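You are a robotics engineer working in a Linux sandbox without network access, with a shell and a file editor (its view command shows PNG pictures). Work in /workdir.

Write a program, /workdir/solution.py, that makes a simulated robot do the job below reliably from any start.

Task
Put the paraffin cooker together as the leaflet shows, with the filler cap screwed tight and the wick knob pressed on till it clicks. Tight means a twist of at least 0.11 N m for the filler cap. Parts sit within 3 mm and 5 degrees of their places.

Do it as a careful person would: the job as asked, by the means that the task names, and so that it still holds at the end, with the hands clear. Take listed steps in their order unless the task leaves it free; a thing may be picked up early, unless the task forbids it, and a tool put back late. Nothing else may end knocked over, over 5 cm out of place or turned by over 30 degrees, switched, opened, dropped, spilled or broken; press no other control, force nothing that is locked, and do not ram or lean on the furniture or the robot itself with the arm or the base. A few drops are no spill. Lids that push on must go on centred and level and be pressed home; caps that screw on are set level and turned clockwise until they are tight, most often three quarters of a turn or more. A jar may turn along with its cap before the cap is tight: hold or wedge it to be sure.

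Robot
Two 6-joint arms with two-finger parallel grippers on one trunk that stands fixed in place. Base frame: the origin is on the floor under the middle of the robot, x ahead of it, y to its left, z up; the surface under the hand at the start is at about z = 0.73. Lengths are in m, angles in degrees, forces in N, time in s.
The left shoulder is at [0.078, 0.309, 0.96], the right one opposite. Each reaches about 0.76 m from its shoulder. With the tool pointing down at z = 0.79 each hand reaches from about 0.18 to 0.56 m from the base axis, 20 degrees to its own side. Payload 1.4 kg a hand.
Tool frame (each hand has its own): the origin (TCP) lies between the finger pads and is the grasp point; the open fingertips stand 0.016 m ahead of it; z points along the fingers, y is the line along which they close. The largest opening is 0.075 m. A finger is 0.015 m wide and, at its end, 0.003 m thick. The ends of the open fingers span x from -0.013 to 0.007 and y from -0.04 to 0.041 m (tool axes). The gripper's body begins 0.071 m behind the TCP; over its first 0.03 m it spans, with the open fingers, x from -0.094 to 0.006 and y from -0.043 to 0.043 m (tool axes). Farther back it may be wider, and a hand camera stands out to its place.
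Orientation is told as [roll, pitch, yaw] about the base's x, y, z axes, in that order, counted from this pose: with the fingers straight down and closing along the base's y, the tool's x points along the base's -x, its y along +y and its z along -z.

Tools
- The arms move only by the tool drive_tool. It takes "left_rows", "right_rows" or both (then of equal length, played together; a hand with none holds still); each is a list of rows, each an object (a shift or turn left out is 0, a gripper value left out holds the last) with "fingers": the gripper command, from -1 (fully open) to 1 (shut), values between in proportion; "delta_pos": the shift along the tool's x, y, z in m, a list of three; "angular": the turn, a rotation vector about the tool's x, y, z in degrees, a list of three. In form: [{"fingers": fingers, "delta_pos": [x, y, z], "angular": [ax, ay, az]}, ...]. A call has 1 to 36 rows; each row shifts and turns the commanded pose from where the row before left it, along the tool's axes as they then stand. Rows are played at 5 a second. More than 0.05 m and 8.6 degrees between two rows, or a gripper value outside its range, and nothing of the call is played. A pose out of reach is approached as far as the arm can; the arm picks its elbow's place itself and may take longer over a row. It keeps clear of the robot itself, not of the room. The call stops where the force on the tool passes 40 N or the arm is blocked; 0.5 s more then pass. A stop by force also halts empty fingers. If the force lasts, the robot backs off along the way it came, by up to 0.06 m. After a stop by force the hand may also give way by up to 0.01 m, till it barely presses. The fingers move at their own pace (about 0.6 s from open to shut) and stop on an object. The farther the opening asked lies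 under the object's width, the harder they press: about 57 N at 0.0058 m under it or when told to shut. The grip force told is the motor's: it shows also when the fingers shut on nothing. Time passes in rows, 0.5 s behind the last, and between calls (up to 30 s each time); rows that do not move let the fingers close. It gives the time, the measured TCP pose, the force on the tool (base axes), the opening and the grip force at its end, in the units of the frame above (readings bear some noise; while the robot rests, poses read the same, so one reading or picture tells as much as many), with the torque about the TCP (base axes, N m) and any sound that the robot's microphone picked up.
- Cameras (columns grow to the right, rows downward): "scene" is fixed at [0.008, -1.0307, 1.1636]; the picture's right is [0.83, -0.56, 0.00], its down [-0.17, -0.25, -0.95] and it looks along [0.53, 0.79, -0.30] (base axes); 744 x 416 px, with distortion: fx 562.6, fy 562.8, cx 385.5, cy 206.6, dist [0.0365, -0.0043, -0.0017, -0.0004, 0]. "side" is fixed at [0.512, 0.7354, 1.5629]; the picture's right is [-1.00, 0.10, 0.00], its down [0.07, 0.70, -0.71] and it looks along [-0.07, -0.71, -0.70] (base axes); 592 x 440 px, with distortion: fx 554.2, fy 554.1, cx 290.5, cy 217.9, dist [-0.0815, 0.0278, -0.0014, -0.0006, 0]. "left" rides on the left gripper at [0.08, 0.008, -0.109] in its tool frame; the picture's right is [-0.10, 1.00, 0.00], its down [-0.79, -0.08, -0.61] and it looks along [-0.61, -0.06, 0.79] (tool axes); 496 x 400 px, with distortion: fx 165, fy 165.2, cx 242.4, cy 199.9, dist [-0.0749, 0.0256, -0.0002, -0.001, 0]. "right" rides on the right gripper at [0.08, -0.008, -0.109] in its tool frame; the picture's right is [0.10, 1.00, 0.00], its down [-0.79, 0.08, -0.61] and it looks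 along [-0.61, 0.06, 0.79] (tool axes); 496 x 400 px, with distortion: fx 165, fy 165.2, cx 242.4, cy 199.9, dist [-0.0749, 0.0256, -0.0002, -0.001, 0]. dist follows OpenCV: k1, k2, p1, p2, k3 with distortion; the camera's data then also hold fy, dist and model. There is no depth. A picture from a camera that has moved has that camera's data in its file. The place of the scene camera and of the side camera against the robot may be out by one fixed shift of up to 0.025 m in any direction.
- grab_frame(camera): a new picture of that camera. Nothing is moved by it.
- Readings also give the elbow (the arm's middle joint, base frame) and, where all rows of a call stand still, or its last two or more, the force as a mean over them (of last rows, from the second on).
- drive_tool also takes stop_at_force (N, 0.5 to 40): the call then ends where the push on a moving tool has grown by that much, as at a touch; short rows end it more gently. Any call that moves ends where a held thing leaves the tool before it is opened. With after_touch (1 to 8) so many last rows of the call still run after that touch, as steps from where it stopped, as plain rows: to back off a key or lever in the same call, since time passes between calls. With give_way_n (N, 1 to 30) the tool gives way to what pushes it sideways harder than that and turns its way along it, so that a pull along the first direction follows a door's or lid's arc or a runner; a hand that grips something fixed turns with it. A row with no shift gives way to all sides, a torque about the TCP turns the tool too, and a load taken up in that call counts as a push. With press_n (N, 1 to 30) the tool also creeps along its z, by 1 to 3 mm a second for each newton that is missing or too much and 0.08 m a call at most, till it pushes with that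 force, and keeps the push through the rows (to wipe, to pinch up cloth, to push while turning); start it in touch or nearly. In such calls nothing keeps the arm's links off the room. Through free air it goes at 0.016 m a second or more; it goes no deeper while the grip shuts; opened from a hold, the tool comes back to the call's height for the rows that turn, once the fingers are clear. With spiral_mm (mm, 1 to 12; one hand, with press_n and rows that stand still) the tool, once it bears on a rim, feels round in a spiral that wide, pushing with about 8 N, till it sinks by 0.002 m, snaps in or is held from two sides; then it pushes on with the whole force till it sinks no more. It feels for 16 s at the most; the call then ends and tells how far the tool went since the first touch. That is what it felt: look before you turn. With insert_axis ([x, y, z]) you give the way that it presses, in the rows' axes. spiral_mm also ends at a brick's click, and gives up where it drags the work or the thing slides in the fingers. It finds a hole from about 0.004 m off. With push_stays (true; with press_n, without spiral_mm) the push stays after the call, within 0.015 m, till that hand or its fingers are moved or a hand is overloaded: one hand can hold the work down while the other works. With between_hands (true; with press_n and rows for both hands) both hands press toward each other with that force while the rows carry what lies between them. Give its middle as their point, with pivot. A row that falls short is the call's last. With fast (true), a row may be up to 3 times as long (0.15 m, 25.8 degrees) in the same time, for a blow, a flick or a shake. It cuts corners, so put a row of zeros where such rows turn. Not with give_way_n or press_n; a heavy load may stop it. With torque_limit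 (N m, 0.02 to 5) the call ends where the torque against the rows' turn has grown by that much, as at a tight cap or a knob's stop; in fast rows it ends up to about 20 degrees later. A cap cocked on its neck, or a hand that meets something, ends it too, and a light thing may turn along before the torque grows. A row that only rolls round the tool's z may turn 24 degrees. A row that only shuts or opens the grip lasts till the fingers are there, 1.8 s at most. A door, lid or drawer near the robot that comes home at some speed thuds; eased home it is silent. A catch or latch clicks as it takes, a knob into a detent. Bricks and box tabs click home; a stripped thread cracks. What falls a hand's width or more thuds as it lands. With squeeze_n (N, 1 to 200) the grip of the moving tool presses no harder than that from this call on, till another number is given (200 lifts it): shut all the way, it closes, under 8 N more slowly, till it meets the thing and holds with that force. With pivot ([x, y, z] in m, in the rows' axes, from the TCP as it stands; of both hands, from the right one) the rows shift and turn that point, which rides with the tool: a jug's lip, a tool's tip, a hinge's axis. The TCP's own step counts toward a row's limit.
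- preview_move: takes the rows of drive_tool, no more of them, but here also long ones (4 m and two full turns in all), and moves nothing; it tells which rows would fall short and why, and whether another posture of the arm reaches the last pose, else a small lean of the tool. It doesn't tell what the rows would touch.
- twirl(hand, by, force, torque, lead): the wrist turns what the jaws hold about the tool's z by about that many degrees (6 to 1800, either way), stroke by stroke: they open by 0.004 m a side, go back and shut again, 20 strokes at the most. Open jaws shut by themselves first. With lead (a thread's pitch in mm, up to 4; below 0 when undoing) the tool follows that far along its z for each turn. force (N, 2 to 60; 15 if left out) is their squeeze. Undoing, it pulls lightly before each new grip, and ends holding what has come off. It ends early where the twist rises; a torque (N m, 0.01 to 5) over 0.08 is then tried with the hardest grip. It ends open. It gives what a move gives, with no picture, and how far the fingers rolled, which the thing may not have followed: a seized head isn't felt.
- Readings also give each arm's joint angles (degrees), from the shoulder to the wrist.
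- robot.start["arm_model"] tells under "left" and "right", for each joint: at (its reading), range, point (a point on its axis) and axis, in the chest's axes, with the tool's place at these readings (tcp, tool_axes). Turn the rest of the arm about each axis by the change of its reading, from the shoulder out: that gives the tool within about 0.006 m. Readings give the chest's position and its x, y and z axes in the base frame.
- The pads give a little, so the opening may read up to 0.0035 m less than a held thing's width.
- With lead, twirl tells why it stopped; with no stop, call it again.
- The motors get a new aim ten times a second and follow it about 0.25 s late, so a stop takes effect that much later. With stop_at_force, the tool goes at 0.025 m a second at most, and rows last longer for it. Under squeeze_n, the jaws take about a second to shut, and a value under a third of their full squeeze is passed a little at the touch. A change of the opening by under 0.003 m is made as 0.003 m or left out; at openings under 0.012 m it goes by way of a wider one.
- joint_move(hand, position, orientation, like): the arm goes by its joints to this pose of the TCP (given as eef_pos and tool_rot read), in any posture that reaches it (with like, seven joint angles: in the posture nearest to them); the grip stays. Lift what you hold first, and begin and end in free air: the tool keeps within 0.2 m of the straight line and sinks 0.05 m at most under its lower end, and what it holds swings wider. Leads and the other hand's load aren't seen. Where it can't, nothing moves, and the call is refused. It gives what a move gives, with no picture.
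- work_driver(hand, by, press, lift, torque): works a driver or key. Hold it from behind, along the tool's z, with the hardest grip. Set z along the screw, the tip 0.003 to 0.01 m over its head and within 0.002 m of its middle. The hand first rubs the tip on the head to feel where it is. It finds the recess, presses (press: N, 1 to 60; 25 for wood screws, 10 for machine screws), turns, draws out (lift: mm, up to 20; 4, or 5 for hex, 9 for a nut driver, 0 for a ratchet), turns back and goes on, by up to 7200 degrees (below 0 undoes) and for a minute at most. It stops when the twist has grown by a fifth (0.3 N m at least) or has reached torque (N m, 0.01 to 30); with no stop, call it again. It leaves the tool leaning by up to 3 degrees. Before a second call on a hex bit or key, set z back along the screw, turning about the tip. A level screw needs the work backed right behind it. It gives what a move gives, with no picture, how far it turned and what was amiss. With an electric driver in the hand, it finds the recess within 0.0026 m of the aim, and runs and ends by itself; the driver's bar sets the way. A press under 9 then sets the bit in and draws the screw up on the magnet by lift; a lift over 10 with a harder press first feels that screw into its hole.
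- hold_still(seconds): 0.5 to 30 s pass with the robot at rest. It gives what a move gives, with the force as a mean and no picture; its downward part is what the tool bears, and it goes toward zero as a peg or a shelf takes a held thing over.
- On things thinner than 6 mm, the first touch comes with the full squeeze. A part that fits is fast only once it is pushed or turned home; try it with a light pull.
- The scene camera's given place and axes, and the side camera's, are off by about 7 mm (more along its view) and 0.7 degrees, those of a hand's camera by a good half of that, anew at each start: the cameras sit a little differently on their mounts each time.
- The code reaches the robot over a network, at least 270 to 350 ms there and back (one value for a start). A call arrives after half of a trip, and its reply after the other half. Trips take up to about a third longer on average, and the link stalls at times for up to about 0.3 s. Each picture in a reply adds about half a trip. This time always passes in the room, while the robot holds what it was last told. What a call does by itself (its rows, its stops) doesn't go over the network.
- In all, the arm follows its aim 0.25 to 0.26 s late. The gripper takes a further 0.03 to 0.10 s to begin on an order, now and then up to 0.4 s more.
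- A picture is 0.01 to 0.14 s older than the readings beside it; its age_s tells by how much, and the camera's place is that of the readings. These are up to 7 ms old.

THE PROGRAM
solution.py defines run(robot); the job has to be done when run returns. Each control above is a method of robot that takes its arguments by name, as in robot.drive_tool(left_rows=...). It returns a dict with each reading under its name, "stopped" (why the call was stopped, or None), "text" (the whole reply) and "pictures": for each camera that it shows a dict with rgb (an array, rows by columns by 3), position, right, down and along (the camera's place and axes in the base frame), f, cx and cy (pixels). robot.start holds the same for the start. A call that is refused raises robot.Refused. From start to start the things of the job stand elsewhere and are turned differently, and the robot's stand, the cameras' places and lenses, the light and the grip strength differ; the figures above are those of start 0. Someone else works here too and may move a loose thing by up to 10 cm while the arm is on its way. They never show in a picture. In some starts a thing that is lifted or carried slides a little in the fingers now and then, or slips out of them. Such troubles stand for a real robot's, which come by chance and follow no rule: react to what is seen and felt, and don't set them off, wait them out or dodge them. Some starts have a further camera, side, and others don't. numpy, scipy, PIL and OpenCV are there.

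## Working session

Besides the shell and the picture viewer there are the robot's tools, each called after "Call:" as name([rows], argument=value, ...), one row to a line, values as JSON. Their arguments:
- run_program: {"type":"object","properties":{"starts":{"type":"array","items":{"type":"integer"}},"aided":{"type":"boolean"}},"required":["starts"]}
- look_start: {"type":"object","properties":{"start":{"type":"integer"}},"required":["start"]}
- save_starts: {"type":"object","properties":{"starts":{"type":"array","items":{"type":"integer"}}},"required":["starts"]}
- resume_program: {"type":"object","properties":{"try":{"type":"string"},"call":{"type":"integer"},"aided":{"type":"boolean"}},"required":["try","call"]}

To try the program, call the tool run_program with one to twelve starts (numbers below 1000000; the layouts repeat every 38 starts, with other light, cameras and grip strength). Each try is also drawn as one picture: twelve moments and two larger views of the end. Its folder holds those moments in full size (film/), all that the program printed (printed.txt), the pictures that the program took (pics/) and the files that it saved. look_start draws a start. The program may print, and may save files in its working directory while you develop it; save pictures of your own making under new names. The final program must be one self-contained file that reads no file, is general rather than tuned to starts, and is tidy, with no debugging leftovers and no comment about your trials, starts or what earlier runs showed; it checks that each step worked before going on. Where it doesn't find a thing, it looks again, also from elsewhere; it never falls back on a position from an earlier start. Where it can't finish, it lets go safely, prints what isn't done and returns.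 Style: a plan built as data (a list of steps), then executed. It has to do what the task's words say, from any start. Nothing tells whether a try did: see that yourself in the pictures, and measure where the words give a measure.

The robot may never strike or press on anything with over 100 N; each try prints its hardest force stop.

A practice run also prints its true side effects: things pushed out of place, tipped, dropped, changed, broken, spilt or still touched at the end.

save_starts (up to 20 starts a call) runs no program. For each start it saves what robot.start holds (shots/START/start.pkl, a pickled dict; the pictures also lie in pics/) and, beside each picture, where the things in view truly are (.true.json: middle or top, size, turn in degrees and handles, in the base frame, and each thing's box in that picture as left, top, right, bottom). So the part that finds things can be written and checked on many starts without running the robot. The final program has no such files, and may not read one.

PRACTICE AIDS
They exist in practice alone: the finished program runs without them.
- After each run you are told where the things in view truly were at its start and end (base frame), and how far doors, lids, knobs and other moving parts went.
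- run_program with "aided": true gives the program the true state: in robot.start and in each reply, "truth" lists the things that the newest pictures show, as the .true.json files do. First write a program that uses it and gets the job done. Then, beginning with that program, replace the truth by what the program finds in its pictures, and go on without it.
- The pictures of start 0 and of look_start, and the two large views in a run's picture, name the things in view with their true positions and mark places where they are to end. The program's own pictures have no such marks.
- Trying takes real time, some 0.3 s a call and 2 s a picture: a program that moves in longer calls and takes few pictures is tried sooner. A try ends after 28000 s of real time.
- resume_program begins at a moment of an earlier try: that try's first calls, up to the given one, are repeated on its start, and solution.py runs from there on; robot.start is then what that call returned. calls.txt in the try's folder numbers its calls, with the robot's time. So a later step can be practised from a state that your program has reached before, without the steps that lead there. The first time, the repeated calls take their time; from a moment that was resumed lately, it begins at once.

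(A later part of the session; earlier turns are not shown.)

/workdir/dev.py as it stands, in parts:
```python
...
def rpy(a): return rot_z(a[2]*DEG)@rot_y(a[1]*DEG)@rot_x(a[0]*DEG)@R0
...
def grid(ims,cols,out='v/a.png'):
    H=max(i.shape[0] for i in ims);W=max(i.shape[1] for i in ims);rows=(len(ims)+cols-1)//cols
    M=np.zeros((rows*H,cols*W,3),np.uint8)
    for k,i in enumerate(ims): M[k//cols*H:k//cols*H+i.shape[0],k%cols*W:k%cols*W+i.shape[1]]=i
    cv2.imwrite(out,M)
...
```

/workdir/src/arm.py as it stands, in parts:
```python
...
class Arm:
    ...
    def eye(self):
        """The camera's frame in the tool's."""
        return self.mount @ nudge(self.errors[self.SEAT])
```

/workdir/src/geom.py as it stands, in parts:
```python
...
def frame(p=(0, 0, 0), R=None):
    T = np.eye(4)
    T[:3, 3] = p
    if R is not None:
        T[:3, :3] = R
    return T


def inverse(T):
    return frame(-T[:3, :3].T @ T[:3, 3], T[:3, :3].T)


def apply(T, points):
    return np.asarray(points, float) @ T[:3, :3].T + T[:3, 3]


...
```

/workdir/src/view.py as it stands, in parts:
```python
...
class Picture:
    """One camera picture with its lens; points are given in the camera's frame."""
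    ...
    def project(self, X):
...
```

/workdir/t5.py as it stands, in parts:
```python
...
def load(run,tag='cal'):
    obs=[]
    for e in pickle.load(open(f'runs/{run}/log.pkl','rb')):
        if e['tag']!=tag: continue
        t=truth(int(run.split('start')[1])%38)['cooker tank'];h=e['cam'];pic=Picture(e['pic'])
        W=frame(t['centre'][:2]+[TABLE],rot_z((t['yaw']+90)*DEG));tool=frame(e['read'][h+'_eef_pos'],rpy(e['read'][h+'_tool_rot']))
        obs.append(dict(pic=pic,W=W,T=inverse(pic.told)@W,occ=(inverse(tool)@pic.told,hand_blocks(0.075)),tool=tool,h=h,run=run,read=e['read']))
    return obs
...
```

```bash
cd /workdir; cat src/kin0.py dev.py dev2.py src/t_cal.py
```

```text
import numpy as np, cv2, time, pickle
from scipy.spatial.transform import Rotation as Rot
D=np.pi/180
R0=np.diag([-1.,1,-1])
SG={'left':-1,'right':1}
def Rx(a): c,s=np.cos(a),np.sin(a); return np.array([[1,0,0],[0,c,-s],[0,s,c]])
def Ry(a): c,s=np.cos(a),np.sin(a); return np.array([[c,0,s],[0,1,0],[-s,0,c]])
def Rz(a): c,s=np.cos(a),np.sin(a); return np.array([[c,-s,0],[s,c,0],[0,0,1]])
def rpy(a): return Rz(a[2]*D)@Ry(a[1]*D)@Rx(a[0]*D)@R0
def rv(R): return Rot.from_matrix(R).as_rotvec()
def vr(v): return cv2.Rodrigues(np.asarray(v,float))[0]
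L1,L2,L3,L4,BEND=0.264,0.2523,0.074,0.1664,13.76*D
def fk(h,q):
    az,a,e,w,b,c=q
    A=Rz(az);p=np.array([0.06,-SG[h]*0.3,0.96])+A@[0.02,0,0]
    pts=[p]
    for ang,l in((a,L1),(a+e-BEND,L2),(a+e+w,L3)):
        p=p+l*A@[np.sin(ang),0,np.cos(ang)];pts.append(p)
    R=A@Ry(a+e+w-np.pi)@Rx(b)@R0@Rz(c)
    return p+L4*R[:,2]+0.044*R[:,0],R,pts
def ik(h,p,R):
    W=p-L4*R[:,2]-0.044*R[:,0]-[0.06,-SG[h]*0.3,0.96]
    az=np.arctan2(W[1],W[0]);Rl=Rz(az).T@R
    b=np.arcsin(np.clip(Rl[1,2],-1,1));s=np.arctan2(Rl[0,2],Rl[2,2])%(2*np.pi)
    M=(Ry(s-np.pi)@Rx(b)@R0).T@Rl;c=np.arctan2(M[1,0],M[0,0])
    r=np.hypot(W[0],W[1])-0.02-L3*np.sin(s);z=W[2]-L3*np.cos(s)
    k=(r*r+z*z-L1*L1-L2*L2)/(2*L1*L2)
    if abs(k)>1: return None
    g=np.arccos(k);a=np.arctan2(r,z)-np.arctan2(L2*np.sin(g),L1+L2*np.cos(g));e=g+BEND
    return np.array([az,a,e,s-a-e,b,c])
LO=np.array([-140,-80,24,-85,-80,-114])*D;HI=np.array([140,112,170,85,80,114])*D
def ok(q): return q is not None and np.all(q>=LO) and np.all(q<=HI)
def jq(h,j):
    s=SG[h];return np.array([s*j[0],j[1],j[3],j[4],-s*(j[5]-90),s*j[6]])*D
class Dev:
    def __init__(s,robot):
        s.r=robot;s.last=robot.start;s.log=[]
        s.cmd={h:s.pose(h) for h in SG}
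    def pose(s,h): return np.array(s.last[h+'_eef_pos']),rpy(s.last[h+'_tool_rot'])
    def rows(s,h,path):
        p,R=s.cmd[h];out=[]
        for p1,R1 in path:
            out.append(dict(delta_pos=(R.T@(p1-p)).tolist(),angular=(rv(R.T@R1)/D).tolist()));p,R=p1,R1
        return out
    def drive(s,h,path,fingers=None,**kw):
        while path:
            part,path=path[:36],path[36:]
            rows=s.rows(h,part)
            if fingers is not None: rows[0]['fingers']=fingers
            r=s.r.drive_tool(**{h+'_rows':rows},**kw);s.last=r;s.cmd[h]=part[-1]
            if r['stopped'] or 'out of reach' in r['text']:
                print('STOP',r['stopped'],[l for l in r['text'].split('\n') if 'reach' in l]);s.cmd[h]=s.pose(h);break
        return r
    def line(s,h,p1,R1=None,step=0.03,ang=7,**kw):
        p,R=s.cmd[h];R1=R if R1 is None else R1;p1=np.array(p1,float);w=rv(R.T@R1)
        n=int(max(1,np.ceil(np.linalg.norm(p1-p)/step),np.ceil(np.linalg.norm(w)/D/ang)))
        return s.drive(h,[(p+(p1-p)*t,R@vr(w*t)) for t in np.arange(1,n+1)/n],**kw)
    def swing(s,h,p1,R1,**kw):
        q0=ik(h,*s.cmd[h]);q1=ik(h,np.array(p1,float),R1)
        if q0 is None: q0=jq(h,s.last[h+'_joint angles'])
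        assert q1 is not None
        n=1
        while True:
            P=[s.cmd[h]]+[fk(h,q0+(q1-q0)*t)[:2] for t in np.arange(1,n+1)/n]
            if all(np.linalg.norm(a[0]-b[0])<0.04 and np.linalg.norm(rv(a[1].T@b[1]))<8*D for a,b in zip(P,P[1:])): break
            n+=1
        return s.drive(h,P[1:],**kw)
    def snap(s,h,tag=''):
        r=s.r.grab_frame(camera=h);pic=r['pictures'][h]
        s.log.append(dict(cam=h,tag=tag,pic=pic,truth=r.get('truth'),read={k:v for k,v in s.last.items() if k not in('pictures','truth')},cmd=s.cmd.get(h)))
        return pic
    def save(s): pickle.dump(s.log,open('log.pkl','wb'))
    def show(s,h,t=''):
        r=s.last;p,R=s.pose(h)
        print(t,'t',r['time'],'pos',r[h+'_eef_pos'],'rot',r[h+'_tool_rot'],'lag',np.round((p-s.cmd[h][0])*1e3,1),np.round(rv(R@s.cmd[h][1].T)/D,1),'F',r[h+'_ft_force'],'M',r[h+'_moment'],'open',r[h+'_opening'],r[h+'_grasp_force'])
import pickle,json,glob,sys,time
for f in('geom','shape','view','hand'): exec(open(f'/workdir/src/{f}.py').read())
np.set_printoptions(precision=2,suppress=True,linewidth=200)
R0=np.diag([-1.,1,-1])
def rpy(a): return rot_z(a[2]*DEG)@rot_y(a[1]*DEG)@rot_x(a[0]*DEG)@R0
def virtual(pic,Tc,c0,W,N,pts=(),gamma=1):
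    """picture re-projected to look straight at c0; pts: list of (points, colour)"""
    eye=Tc[:3,3];z=unit(c0-eye);x=unit(np.cross(z,UP));y=np.cross(z,x);d=np.linalg.norm(c0-eye)
    u,v=np.meshgrid(np.linspace(-W/2,W/2,N),np.linspace(-W/2,W/2,N))
    m=pic.project(apply(inverse(Tc),c0+u[...,None]*x+v[...,None]*y)).astype('f4')
    im=cv2.remap(pic.rgb[...,::-1],m[...,0],m[...,1],cv2.INTER_CUBIC);im=np.ascontiguousarray((255*(np.clip(im,0,255)/255)**gamma).astype('u1'))
    for P,col in pts:
        q=P-eye;k=d/(q@z);uv=(np.c_[q@x*k,q@y*k]/W+.5)*(N-1)
        for a in uv:
            if np.abs(a).max()<1e4: cv2.circle(im,tuple((a*16).astype(int).tolist()),14,col,-1,cv2.LINE_AA,4)
    return im
def grid(ims,cols,out='v/a.png'):
    H=max(i.shape[0] for i in ims);W=max(i.shape[1] for i in ims);rows=(len(ims)+cols-1)//cols
    M=np.zeros((rows*H,cols*W,3),np.uint8)
    for k,i in enumerate(ims): M[k//cols*H:k//cols*H+i.shape[0],k%cols*W:k%cols*W+i.shape[1]]=i
    cv2.imwrite(out,M)
def truth(s):
    th={}
    for f in sorted(glob.glob(f'shots/{s}/pics/*.true.json')):
        for t in json.load(open(f))['things']: th[t['name']]=t
    return th
from ba import *
for f in('arm','track'): exec(open(f'/workdir/src/{f}.py').read())
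from types import SimpleNamespace as NS
class Kind:
    def __init__(s,solids,r,h): s.solids=solids;s.middle=np.array([0,0,h/2*MM]);s.size=np.hypot(r,h/2)*MM*1.05
def tube(ri,ro,h,tint): return [Lathe([(ri,0),(ro,0),(ro,h),(ri,h),(ri,0)],'.Scc.',tint)]
MK={}
def mk(name,r,h,/,**g):
    def deco(f): MK[name]=(lambda g:f(NS(**g)),r,h,g)
    return deco
@mk('cooker tank',98,88,r0=88,r1=95.5,z1=6,r2=98,z2=19,r3=97,z3=41,r4=93,z4=51.5,z5=53,zd0=64.5,rd=54.9,zd=75,rdi=52,zf=68,rw=26.5,zw=74,rwi=23.6,rbi=17.8,zb0=72.5,rb=14.4,zb=81.5,rn=12.3,zn=79,rni=9.2,yn=77,rp0=6.8,zp0=70.5,rp=2.6,zp=86,xp=77,rs=9.6,zs=75.3,rsi=6.4,a=56.6)
def _(g):
    S=[Lathe([(0,0),(g.r0,0),(g.r1,g.z1),(g.r2,g.z2),(g.r3,g.z3),(g.r4,g.z4),(50,g.z5),(50,g.zd0)],'..ssss..',GREEN),
       Lathe([(50,g.zd0),(g.rd,g.zd0),(g.rd,g.zd),(g.rdi,g.zd),(g.rdi,g.zf),(g.rw,g.zf),(g.rw,g.zw),(g.rwi,g.zw),(g.rwi,52),(g.rbi,52),(g.rbi,g.zb0),(g.rb,g.zb0),(g.rb,g.zb),(0,g.zb)],'..c....c..c.s.'),
       Lathe([(g.rn,50),(g.rn,g.zn),(g.rni,g.zn),(g.rni,50)],'|cc.',ANY,(0,g.yn)),
       Lathe([(g.rp0,50),(g.rp0,g.zp0),(g.rp,g.zp0),(g.rp,g.zp),(0,g.zp)],'|c|s.',ANY,(-g.xp,0))]
    for sx in(-1,1):
        for sy in(-1,1): S.append(Lathe([(g.rs,50),(g.rs,g.zs),(g.rsi,g.zs),(g.rsi,50)],'|cc.',ANY,(sx*g.a,sy*g.a)))
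    return S
@mk('cooker top',99,28,ri=55,z0=12,ro=99,h=28,rr=96,zp=15)
def _(g): return [Lathe([(g.ri,g.z0),(g.ro,g.z0),(g.ro,g.h),(g.rr,g.h),(g.rr,g.zp),(g.ri,g.zp),(g.ri,g.z0)],'sSs..s.',GREEN)]
@mk('filler strainer',12,32,rb=8.5,z0=22,ro=12,h=32,ri=7)
def _(g): return [Lathe([(0,0),(g.rb,0),(g.rb,g.z0),(g.ro,g.z0),(g.ro,g.h),(g.ri,g.h),(g.ri,3),(0,3)],'.S.Scc..')]
@mk('filler cap',17,23,ro=17,h=23,z0=0)
def _(g): return [Lathe([(0,g.z0),(g.ro,g.z0),(g.ro,g.h),(0,g.h)],'.Ss.',RED)]
@mk('wick knob',15,19,ro=15,h=19,z0=0)
def _(g): return [Lathe([(0,g.z0),(g.ro,g.z0),(g.ro,g.h),(0,g.h)],'.Ss.')]
@mk('wick carrier',22.5,38,ro=22.5,ri=18,h=38,z0=0,zw=25)
def _(g): return [Lathe([(g.ri,g.z0),(g.ro,g.z0),(g.ro,g.zw),(g.ro,g.h),(g.ri,g.h),(g.ri,g.z0)],'.SCcc.')]
@mk('flame spreader',24,27,ro=24,z0=9,z1=12,rk=5.5,h=27)
def _(g): return [Lathe([(0,0),(13,0),(13,g.z0),(g.ro,g.z0),(g.ro,g.z1),(g.rk,g.z1),(g.rk,g.h),(0,g.h)],'...ss|c.')]
@mk('inner flame tube',18,85,ro=18,ri=15,h=85,z0=0)
def _(g): return [Lathe([(g.ri,g.z0),(g.ro,g.z0),(g.ro,g.h),(g.ri,g.h),(g.ri,g.z0)],'.Scc.')]
@mk('outer flame tube',30,84,ro=30,ri=27,h=84,z0=0)
def _(g): return [Lathe([(g.ri,g.z0),(g.ro,g.z0),(g.ro,g.h),(g.ri,g.h),(g.ri,g.z0)],'.Scc.')]
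@mk('burner jacket',50,94,ro=49.5,ri=47,h=94,z0=0)
def _(g): return [Lathe([(g.ri,g.z0),(g.ro,g.z0),(g.ro,g.h),(g.ri,g.h),(g.ri,g.z0)],'.Scc.')]
@mk('pot stand',92.5,30,ro=92.5,ri=85.5,h=7,z0=0)
def _(g): return [Lathe([(g.ri,g.z0),(g.ro,g.z0),(g.ro,g.h),(g.ri,g.h),(g.ri,g.z0)],'ssss.',DARK)]+[box((38,-2,7),(92,2,30),k*np.pi/2,DARK) for k in range(4)]
@mk('cooker leg',6,125,ro=6,h=125)
def _(g): return [Lathe([(0,0),(g.ro,0),(g.ro,30),(g.ro,g.h),(0,g.h)],'..|s.')]
import os
if os.path.exists('v/geo.pkl'):
    for k,g in pickle.load(open('v/geo.pkl','rb')).items(): MK[k][3].update({a:b for a,b in g.items() if a in MK[k][3]})
def kinds(): return {k:Kind(f(g),r,h) for k,(f,r,h,g) in MK.items()}
def replay(run,tags=('cal','leaf','open'),verbose=False):
    L=[e for e in pickle.load(open(f'runs/{run}/log.pkl','rb')) if e['tag'] in tags];s=int(run.split('start')[1])%38
    K=kinds();T=[];seen=set()
    for f in glob.glob(f'shots/{s}/pics/*.true.json'):
        for t in json.load(open(f))['things']:
            key=(t['name'],tuple(t['centre']))
            if t['name'] in K and key not in seen: seen.add(key);th=Thing(t['name'],K[t['name']]);th.t=t;T.append(th)
    T.sort(key=lambda t:list(K).index(t.name))
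    arms={h:Arm(h) for h in('left','right')};tr=Tracker(list(arms.values()),T);out=[]
    for ps in range(2):
        for a in arms.values(): tr.reset(a.slots,Arm.SPREAD*(1 if ps==0 else .5))
        for th in T: tr.put(th,None,frame(th.t['centre'][:2]+[th.t['foot_top_z'][0]],rot_z((th.t['yaw']+90)*DEG)),spread_of(.3,.1,.05,.3))
        for e in L:
            a=arms[e['cam']];h=e['cam'];a.reading=frame(e['read'][h+'_eef_pos'],rpy(e['read'][h+'_tool_rot']));a.opening=e['read'][h+'_opening'];tr.arrive(a)
            sh=Shot(a,e['pic']);qs=[]
            for th in T[:2 if ps==0 else None]:
                if np.linalg.norm(th.place-sh.camera[:3,3])>0.42: continue
                f=tr.measure(sh,th)
                if f.count>20 and f.quality>.35 and f.surprise<5: tr.accept(f)
                if f.count>20: qs.append((th,f.quality,f.surprise))
            if verbose and ps: print(h,' '.join(f'{t.name.split()[-1][:4]}:{q:.2f}/{s:.1f}' for t,q,s in qs))
            if ps: out.append(dict(pic=sh.picture,cam=sh.camera,eye=a.eye,h=h,opening=a.opening,tag=e['tag'],things=[(t.name,t.world,q) for t,q,s in qs],rest=a.errors[Arm.REST].copy(),errors=a.errors.copy(),run=run))
    for h,a in arms.items(): print(run,h,'off',a.errors[:6]/DEG,'base',a.errors[6:9]/MM,a.errors[9:12]/DEG,'k',a.errors[12:16]/DEG,'seat',a.errors[16:19]/MM,a.errors[19:22]/DEG)
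    R=np.array([o['rest'] for o in out]);print('rest',R[:,:3].std(0)/MM,R[:,3:].std(0)/DEG)
    return out
def refine_geo(obs,names=None,fixed=(),its=5):
    geo={}
    for k,(f,r,h,g) in MK.items():
        if names and k not in names: geo[k]=g;continue
        O=[dict(pic=o['pic'],T=inverse(o['cam'])@W,occ=(o['eye'],hand_blocks(o['opening'])),PR=np.diag(1/np.array([.0004]*3+[.002]*3)**2)*10) for o in obs for n,W,q in o['things'] if n==k and q>.4]
        O.sort(key=lambda o:np.linalg.norm(o['T'][:3,3]));O=O[:60]
        print(k,len(O),end=' ')
        geo[k]=bundle(O,f,dict(g),[a for a in g if a not in fixed],its,.9,2) if O else g;MK[k][3].update(geo[k])
    pickle.dump(geo,open('v/geo.pkl','wb'))
if __name__=='__main__':
    t=time.time();obs=sum([replay(r,verbose=False) for r in('004_start36','004_start2','004_start4')],[]);print(time.time()-t)
    refine_geo(obs,fixed=('z5','zf','rw','rdi','r0'))
def run(robot):
    d=Dev(robot);T={t['name']:t for t in robot.start['truth']}
    c=np.array(T['cooker tank']['centre'])
    rng=np.random.default_rng(int(c[0]*1000))
    for h in('right','left'):
        o='left' if h=='right' else 'right'
        d.swing(o,[0.28,-SG[o]*0.46,1.0],rpy([0,-15,0]))
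        P=[]
        while len(P)<16:
            R=Rz(rng.uniform(-110,110)*D)@rpy([rng.uniform(-15,15),rng.uniform(-45,10),0])
            dist=rng.uniform(0.17,0.3)
            ray=R@(Ry(-rng.uniform(5,28)*D)@Rx(rng.uniform(-20,20)*D)@[0,0,1.])
            cam=c-ray*dist;p=cam-R@[0.08,0,-0.109]
            q=ik(h,p,R)
            if ok(q) and p[2]>0.87 and cam[2]>0.9 and p[0]<c[0]+0.07: P.append((q[5],p,R))
        P.sort(key=lambda a:a[0])
        for _,p,R in P:
            d.swing(h,p,R);d.show(h);d.snap(h,'cal')
        d.swing(h,[0.3,-SG[h]*0.3,1.0],rpy([0,-15,0]))
    for f in(-1,-0.5,0,0.5,0.7,1):
        d.line('right',d.cmd['right'][0],fingers=f);d.show('right',f);d.snap('right','open')
    d.line('right',d.cmd['right'][0],fingers=-1)
    d.swing('left',[0.28,0.46,1.0],rpy([0,-15,0]))
    if 'cooker leaflet' in T:
        L=np.array(T['cooker leaflet']['centre'])
        for dy,dx,z in((-0.11,-0.05,1.0),(0,-0.05,1.0),(0.11,-0.05,1.0),(0.1,-0.08,0.93),(-0.1,-0.08,0.93)):
            d.swing('right',[L[0]+dx,L[1]+dy,z],rpy([0,-60,0]));d.snap('right','leaf')
    d.save()
```

View /workdir/start0/pics/000_side.png

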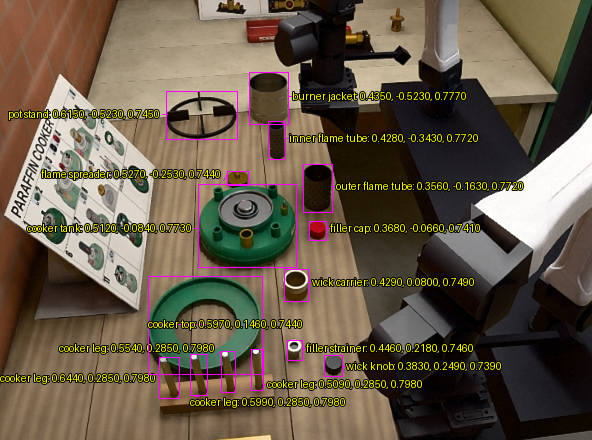

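```bash
cd /workdir; ls v; cat shots/0/pics/000_side.true.json | head -c 3500; echo; cat tools_layout.py; cat mont.py; python3 -c "
import pickle
g=pickle.load(open('v/geo.pkl','rb'))
for k,v in g.items(): print(k,{a:round(float(b),1) for a,b in v.items()})"
```

```text
a.png
b.png
ba.pkl
geo.pkl
poses.pkl
x.pkl
{"time_s": 0.0, "things": [{"name": "cooker tank", "centre": [0.512, -0.084, 0.773], "size": [0.196, 0.196, 0.086], "yaw": -92.0, "tilt": 0, "foot_top_z": [0.73, 0.816], "box": [198, 184, 296, 267]}, {"name": "wick carrier", "centre": [0.429, 0.08, 0.749], "size": [0.045, 0.045, 0.038], "yaw": 94.0, "tilt": 0, "foot_top_z": [0.73, 0.768], "box": [284, 269, 308, 301]}, {"name": "inner flame tube", "centre": [0.428, -0.343, 0.772], "size": [0.036, 0.036, 0.085], "yaw": -24.0, "tilt": 0, "foot_top_z": [0.73, 0.815], "box": [268, 121, 285, 159]}, {"name": "outer flame tube", "centre": [0.356, -0.163, 0.772], "size": [0.06, 0.06, 0.084], "yaw": -173.0, "tilt": 0, "foot_top_z": [0.73, 0.814], "box": [303, 164, 332, 212]}, {"name": "burner jacket", "centre": [0.435, -0.523, 0.777], "size": [0.1, 0.1, 0.094], "yaw": 17.0, "tilt": 0, "foot_top_z": [0.73, 0.824], "box": [249, 72, 288, 124]}, {"name": "flame spreader", "centre": [0.527, -0.253, 0.744], "size": [0.048, 0.048, 0.027], "yaw": 0.0, "tilt": 0, "foot_top_z": [0.73, 0.757], "box": [227, 171, 248, 185]}, {"name": "filler strainer", "centre": [0.446, 0.218, 0.746], "size": [0.024, 0.024, 0.032], "yaw": -21.0, "tilt": 0, "foot_top_z": [0.73, 0.762], "box": [287, 340, 302, 360]}, {"name": "cooker leg", "centre": [0.509, 0.285, 0.798], "size": [0.012, 0.012, 0.125], "yaw": -90.0, "tilt": 0, "foot_top_z": [0.736, 0.861], "box": [251, 349, 263, 390]}, {"name": "cooker leg", "centre": [0.554, 0.285, 0.798], "size": [0.012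, 0.012, 0.125], "yaw": -90.0, "tilt": 0, "foot_top_z": [0.736, 0.861], "box": [221, 351, 235, 392]}, {"name": "cooker leg", "centre": [0.599, 0.285, 0.798], "size": [0.012, 0.012, 0.125], "yaw": -90.0, "tilt": 0, "foot_top_z": [0.736, 0.861], "box": [190, 354, 207, 395]}, {"name": "cooker leg", "centre": [0.644, 0.285, 0.798], "size": [0.012, 0.012, 0.125], "yaw": -90.0, "tilt": 0, "foot_top_z": [0.736, 0.861], "box": [159, 357, 179, 398]}, {"name": "cooker top", "centre": [0.597, 0.146, 0.744], "size": [0.198, 0.198, 0.028], "yaw": -91.0, "tilt": 0, "foot_top_z": [0.73, 0.758], "box": [148, 276, 262, 374]}, {"name": "pot stand", "centre": [0.615, -0.523, 0.745], "size": [0.185, 0.185, 0.03], "yaw": -85.0, "tilt": 0, "foot_top_z": [0.73, 0.76], "box": [166, 91, 237, 139]}, {"name": "filler cap", "centre": [0.368, -0.066, 0.741], "size": [0.034, 0.034, 0.023], "yaw": 142.0, "tilt": 0, "foot_top_z": [0.73, 0.753], "box": [309, 221, 326, 240]}, {"name": "wick knob", "centre": [0.383, 0.249, 0.739], "size": [0.03, 0.03, 0.019], "yaw": 153.0, "tilt": 0, "foot_top_z": [0.73, 0.749], "box": [324, 355, 342, 376]}, {"name": "blue mailer right front ear", "centre": [0.374, 0.553, 0.731], "handles": [[0.378, 0.533, 0.731]], "moves": "turns", "axis": [-1.0, 0.0, 0.0], "pivot": [0.372, 0.578, 0.731], "now": -0.0, "shut_open": [90.0, 0.0]}]}
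import json,glob,pickle
for s in range(38):
    th={}
    legs=set()
    for f in sorted(glob.glob(f'shots/{s}/pics/*.true.json')):
        for t in json.load(open(f))['things']:
            if t['name']=='cooker leg': legs.add(tuple(t['centre']))
            else: th[t['name']]=t
    st=pickle.load(open(f'shots/{s}/start.pkl','rb'))
    print('---',s,list(st['pictures']),st['left_eef_pos'],st['right_eef_pos'],st['chest position'], st['pictures']['scene']['position'], st['pictures'].get('side',{}).get('position'))
    print('  '+'; '.join(f"{k.split()[-1] if 'tube' not in k else k.split()[0]} {t['centre'][0]:.3f},{t['centre'][1]:.3f}"+(f" y{t['yaw']:.0f}" if k in('cooker tank','cooker top','pot stand') else '') for k,t in th.items()))
    print('  legs',sorted(legs), 'sizes',th['cooker tank']['size'],th['cooker tank']['foot_top_z'])
import sys,cv2,numpy as np
# usage: mont.py out cols scale [crop x0,y0,x1,y1|-] [rot] files...
out,cols,sc,crop=sys.argv[1],int(sys.argv[2]),float(sys.argv[3]),sys.argv[4]
fs=sys.argv[5:]
ims=[]
for f in fs:
    im=cv2.imread(f)
    if crop not in('-','r'):
        x0,y0,x1,y1=map(int,crop.split(','));im=im[y0:y1,x0:x1]
    if crop=='r': im=im[::-1,::-1].copy()
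    im=cv2.resize(im,None,fx=sc,fy=sc,interpolation=cv2.INTER_CUBIC if sc>1 else cv2.INTER_AREA)
    cv2.putText(im,'/'.join(f.split('/')[-3:]).replace('/pics','').replace('.png',''),(3,12),0,0.42,(0,255,255),1)
    ims.append(im)
H=max(i.shape[0] for i in ims);W=max(i.shape[1] for i in ims)
rows=(len(ims)+cols-1)//cols
M=np.zeros((rows*H,cols*W,3),np.uint8)
for k,i in enumerate(ims): M[k//cols*H:k//cols*H+i.shape[0],k%cols*W:k%cols*W+i.shape[1]]=i
cv2.imwrite(out,M)
cooker tank {'r0': 88.0, 'r1': 95.8, 'z1': 6.0, 'r2': 99.2, 'z2': 22.0, 'r3': 97.3, 'z3': 41.6, 'r4': 92.7, 'z4': 51.4, 'z5': 53.0, 'zd0': 64.5, 'rd': 54.8, 'zd': 74.8, 'rdi': 52.0, 'zf': 68.0, 'rw': 26.5, 'zw': 73.5, 'rwi': 23.6, 'rbi': 17.9, 'zb0': 72.2, 'rb': 13.2, 'zb': 82.7, 'rn': 12.4, 'zn': 78.4, 'rni': 9.4, 'yn': 76.8, 'rp0': 6.6, 'zp0': 70.3, 'rp': 2.2, 'zp': 86.0, 'xp': 76.9, 'rs': 9.6, 'zs': 75.0, 'rsi': 6.3, 'a': 56.5}
cooker top {'ri': 55.7, 'z0': 11.6, 'ro': 98.3, 'h': 29.0, 'rr': 96.0, 'zp': 15.1}
filler strainer {'rb': 8.2, 'z0': 22.1, 'ro': 11.9, 'h': 31.9, 'ri': 6.5}
filler cap {'ro': 17.0, 'h': 23.0, 'z0': 0.0}
wick knob {'ro': 15.0, 'h': 19.0, 'z0': 0.0}
wick carrier {'ro': 22.7, 'ri': 18.2, 'h': 38.4, 'z0': 0.7, 'zw': 22.8}
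flame spreader {'ro': 23.5, 'z0': 10.4, 'z1': 12.4, 'rk': 5.9, 'h': 26.2}
inner flame tube {'ro': 17.8, 'ri': 14.6, 'h': 85.0, 'z0': -0.0}
outer flame tube {'ro': 29.9, 'ri': 26.8, 'h': 84.1, 'z0': 0.1}
burner jacket {'ro': 49.4, 'ri': 49.2, 'h': 93.4, 'z0': -0.6}
pot stand {'ro': 92.5, 'ri': 84.0, 'h': 7.1, 'z0': 0.6}
cooker leg {'ro': 6.0, 'h': 125.0}
```

```bash
cd /workdir; cat rect.py; ls runs/003_start0 runs/003_start0/pics runs/004_start36/pics | head -120 | tr '\n' ' '
```

```text
import sys;sys.path.insert(0,'src')
from kin0 import *
def proj(c,P):
    X=(P-c['position'])@np.array([c['right'],c['down'],c['along']]).T
    x,y=X[...,0]/X[...,2],X[...,1]/X[...,2];k1,k2,p1,p2,_=c['dist'];r=x*x+y*y;k=1+k1*r+k2*r*r
    return np.stack([c['f']*(x*k+2*p1*x*y+p2*(r+2*x*x))+c['cx'],c['fy']*(y*k+p1*(r+2*y*y)+2*p2*x*y)+c['cy']],-1)
if __name__=='__main__':
    L=[e for e in pickle.load(open('runs/004_start36/log.pkl','rb')) if e['tag']=='leaf']
    out=[]
    for e in L:
        u,v=np.meshgrid(np.linspace(0.23,-0.23,920),np.linspace(0.33,-0.02,700))
        P=np.array([0.575,-0.045,0.73])+u[...,None]*[0,1,0]+v[...,None]*np.array([0.5,0,0.866])
        m=proj(e['pic'],P).astype('f4');out.append(cv2.remap(e['pic']['rgb'][...,::-1],m[...,0],m[...,1],cv2.INTER_CUBIC))
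    cv2.imwrite('v/a.png',np.vstack([np.hstack([out[0],out[2]]),np.hstack([out[3],out[4]])]))
runs/003_start0: calls.txt film film.png pics printed.txt solution.py  runs/003_start0/pics: 000_left.json 000_left.png 000_right.json 000_right.png 000_scene.json 000_scene.png 000_side.json 000_side.png 007_right.json 007_right.png 010_right.json 010_right.png 014_right.json 014_right.png 017_right.json 017_right.png 020_right.json 020_right.png  runs/004_start36/pics: 000_left.json 000_left.png 000_right.json 000_right.png 000_scene.json 000_scene.png 000_side.json 000_side.png 004_right.json 004_right.png 006_right.json 006_right.png 008_right.json 008_right.png 011_right.json 011_right.png 013_right.json 013_right.png 015_right.json 015_right.png 018_right.json 018_right.png 020_right.json 020_right.png 023_right.json 023_right.png 025_right.json 025_right.png 028_right.json 028_right.png 030_right.json 030_right.png 032_right.json 032_right.png 035_right.json 035_right.png 037_right.json 037_right.png 040_right.json 040_right.png 046_left.json 046_left.png 048_left.json 048_left.png 051_left.json 051_left.png 053_left.json 053_left.png 055_left.json 055_left.png 058_left.json 058_left.png 060_left.json 060_left.png 062_left.json 062_left.png 065_left.json 065_left.png 067_left.json 067_left.png 069_left.json 069_left.png 072_left.json 072_left.png 074_left.json 074_left.png 077_left.json 077_left.png 079_left.json 079_left.png 081_left.json 081_left.png 086_right.json 086_right.png 088_right.json 088_right.png 090_right.json 090_right.png 093_right.json 093_right.png 095_right.json 095_right.png 097_right.json 097_right.png 103_right.json 103_right.png 105_right.json 105_right.png 107_right.json 107_right.png 110_right.json 
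```

```bash
cd /workdir; python3 rect.py
```

```text
(no output)
```

View /workdir/v/a.png

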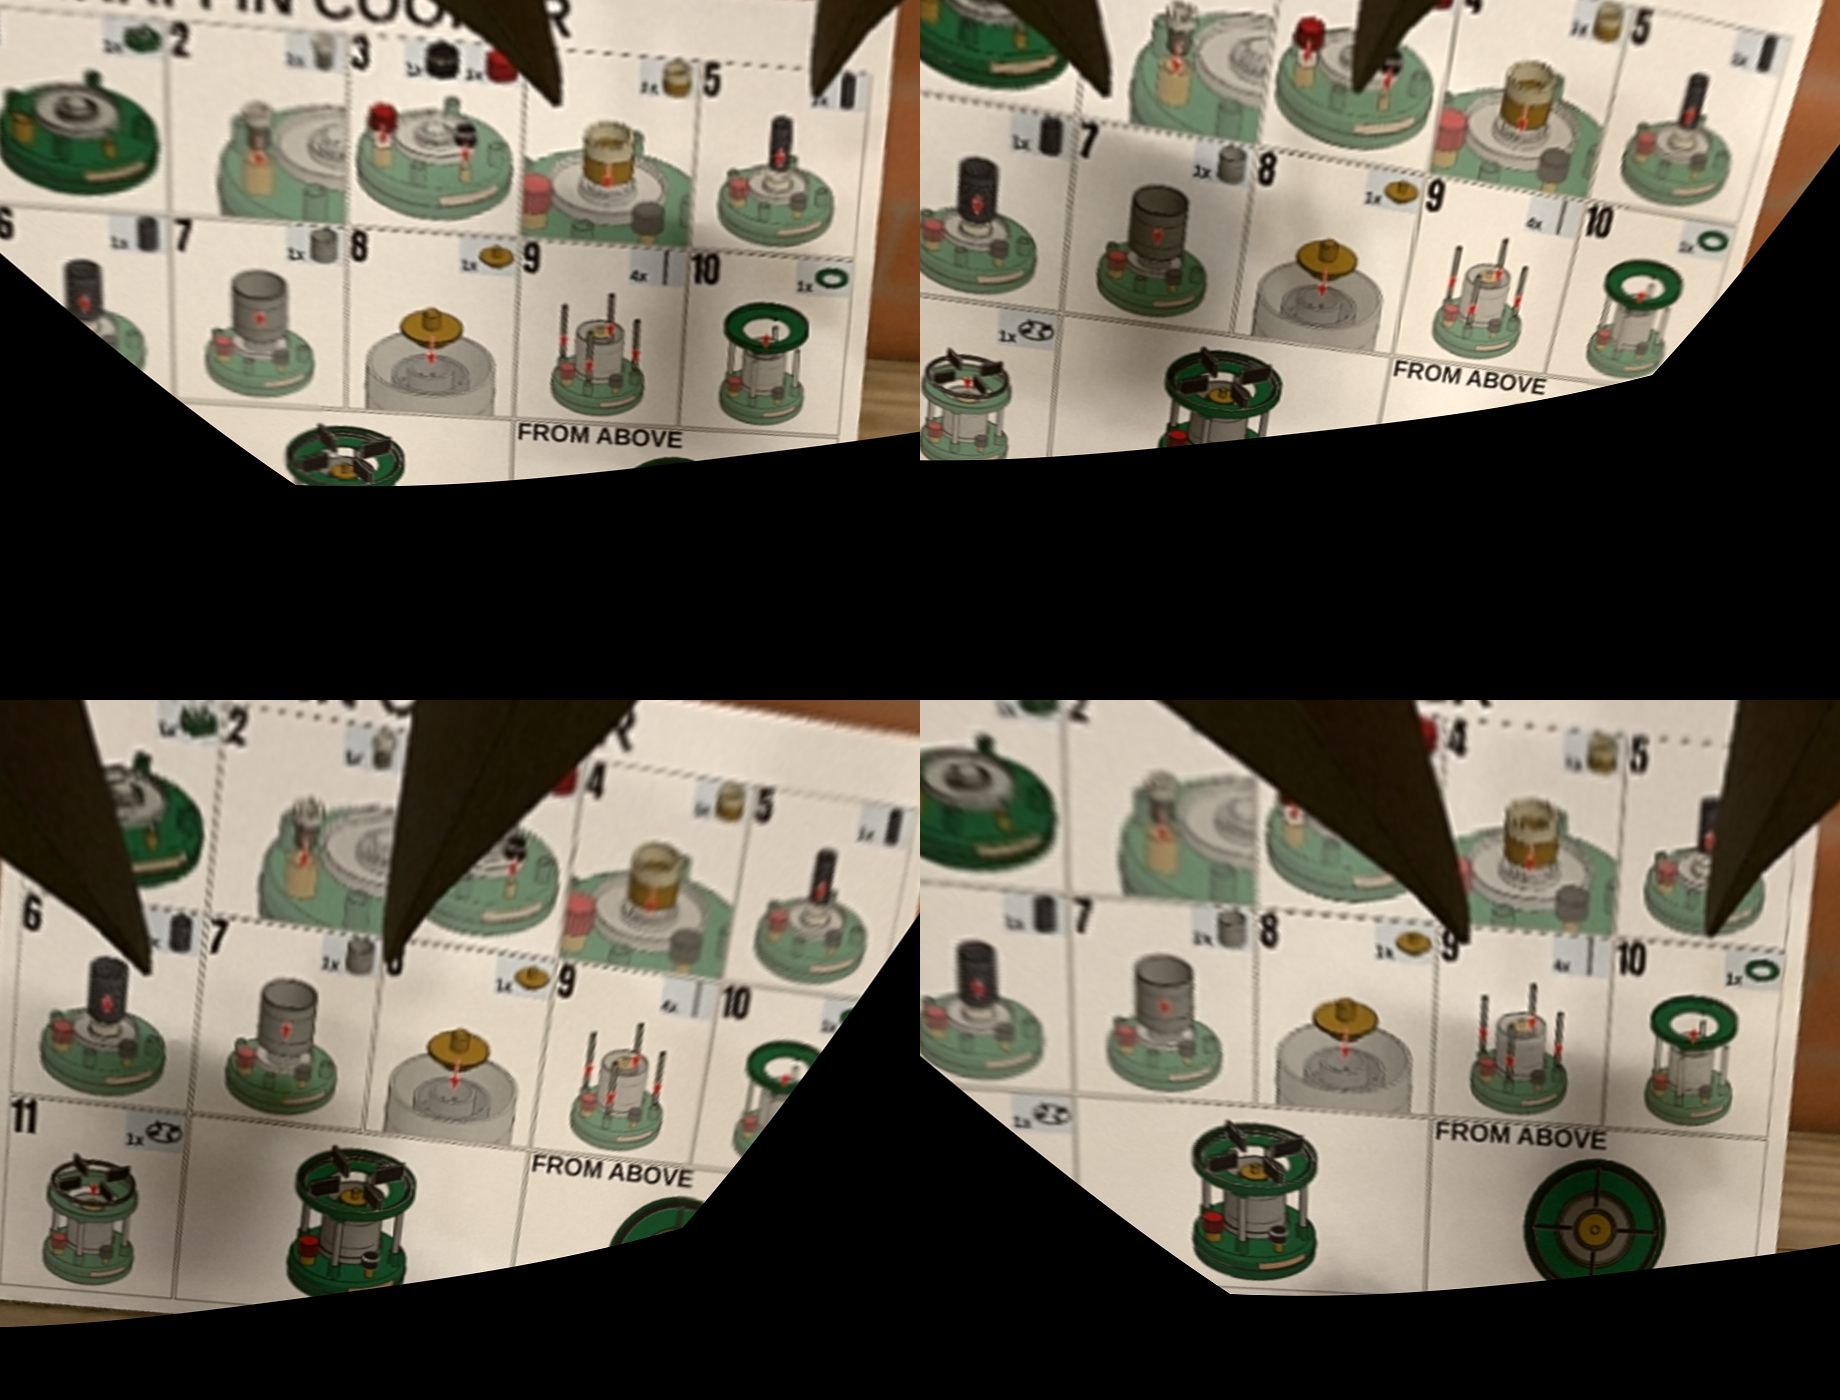

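```bash
cd /workdir; cat > t10.py <<'E'
from dev import *
exec(open('src/arm.py').read())
ims=[]
for run in('004_start36','004_start2'):
  L=[e for e in pickle.load(open(f'runs/{run}/log.pkl','rb')) if e['tag']=='open']
  for e in (L[0],L[3],L[5]):
    h=e['cam'];rd=frame(e['read'][h+'_eef_pos'],rpy(e['read'][h+'_tool_rot']));p=Picture(e['pic']);eye=inverse(rd)@p.told
    im=cv2.resize((255*(p.rgb[...,::-1]/255)**.5).astype('u1'),None,fx=3,fy=3,interpolation=cv2.INTER_CUBIC)
    op=e['read'][h+'_opening']
    for side in(-1,1):
        for pair in zip(FINGER,FINGER[1:]):
            for xi in(1,2):
                for yi in(0,1):
                    P=np.array([(c[xi],side*(op/MM/2+yi*c[3]),c[0]) for c in pair])*MM
                    t=np.linspace(0,1,8)[:,None];uv=(p.project(apply(inverse(eye),P[0]*(1-t)+P[1]*t))+.5)*3-.5
                    cv2.polylines(im,[(uv*16).astype(int)],False,(0,255,255) if xi==2 else (255,0,255),1,cv2.LINE_AA,4)
    ims.append(im[520:1200,350:1100]);print(eye[:3,3],op)
grid(ims,3)
E
python3 t10.py
```

```text
[ 0.08 -0.01 -0.11] 0.0751
[ 0.08 -0.01 -0.11] 0.0189
[ 0.08 -0.01 -0.11] 0.0
[ 0.08 -0.01 -0.11] 0.0749
[ 0.08 -0.01 -0.11] 0.0191
[ 0.08 -0.01 -0.11] 0.0
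```

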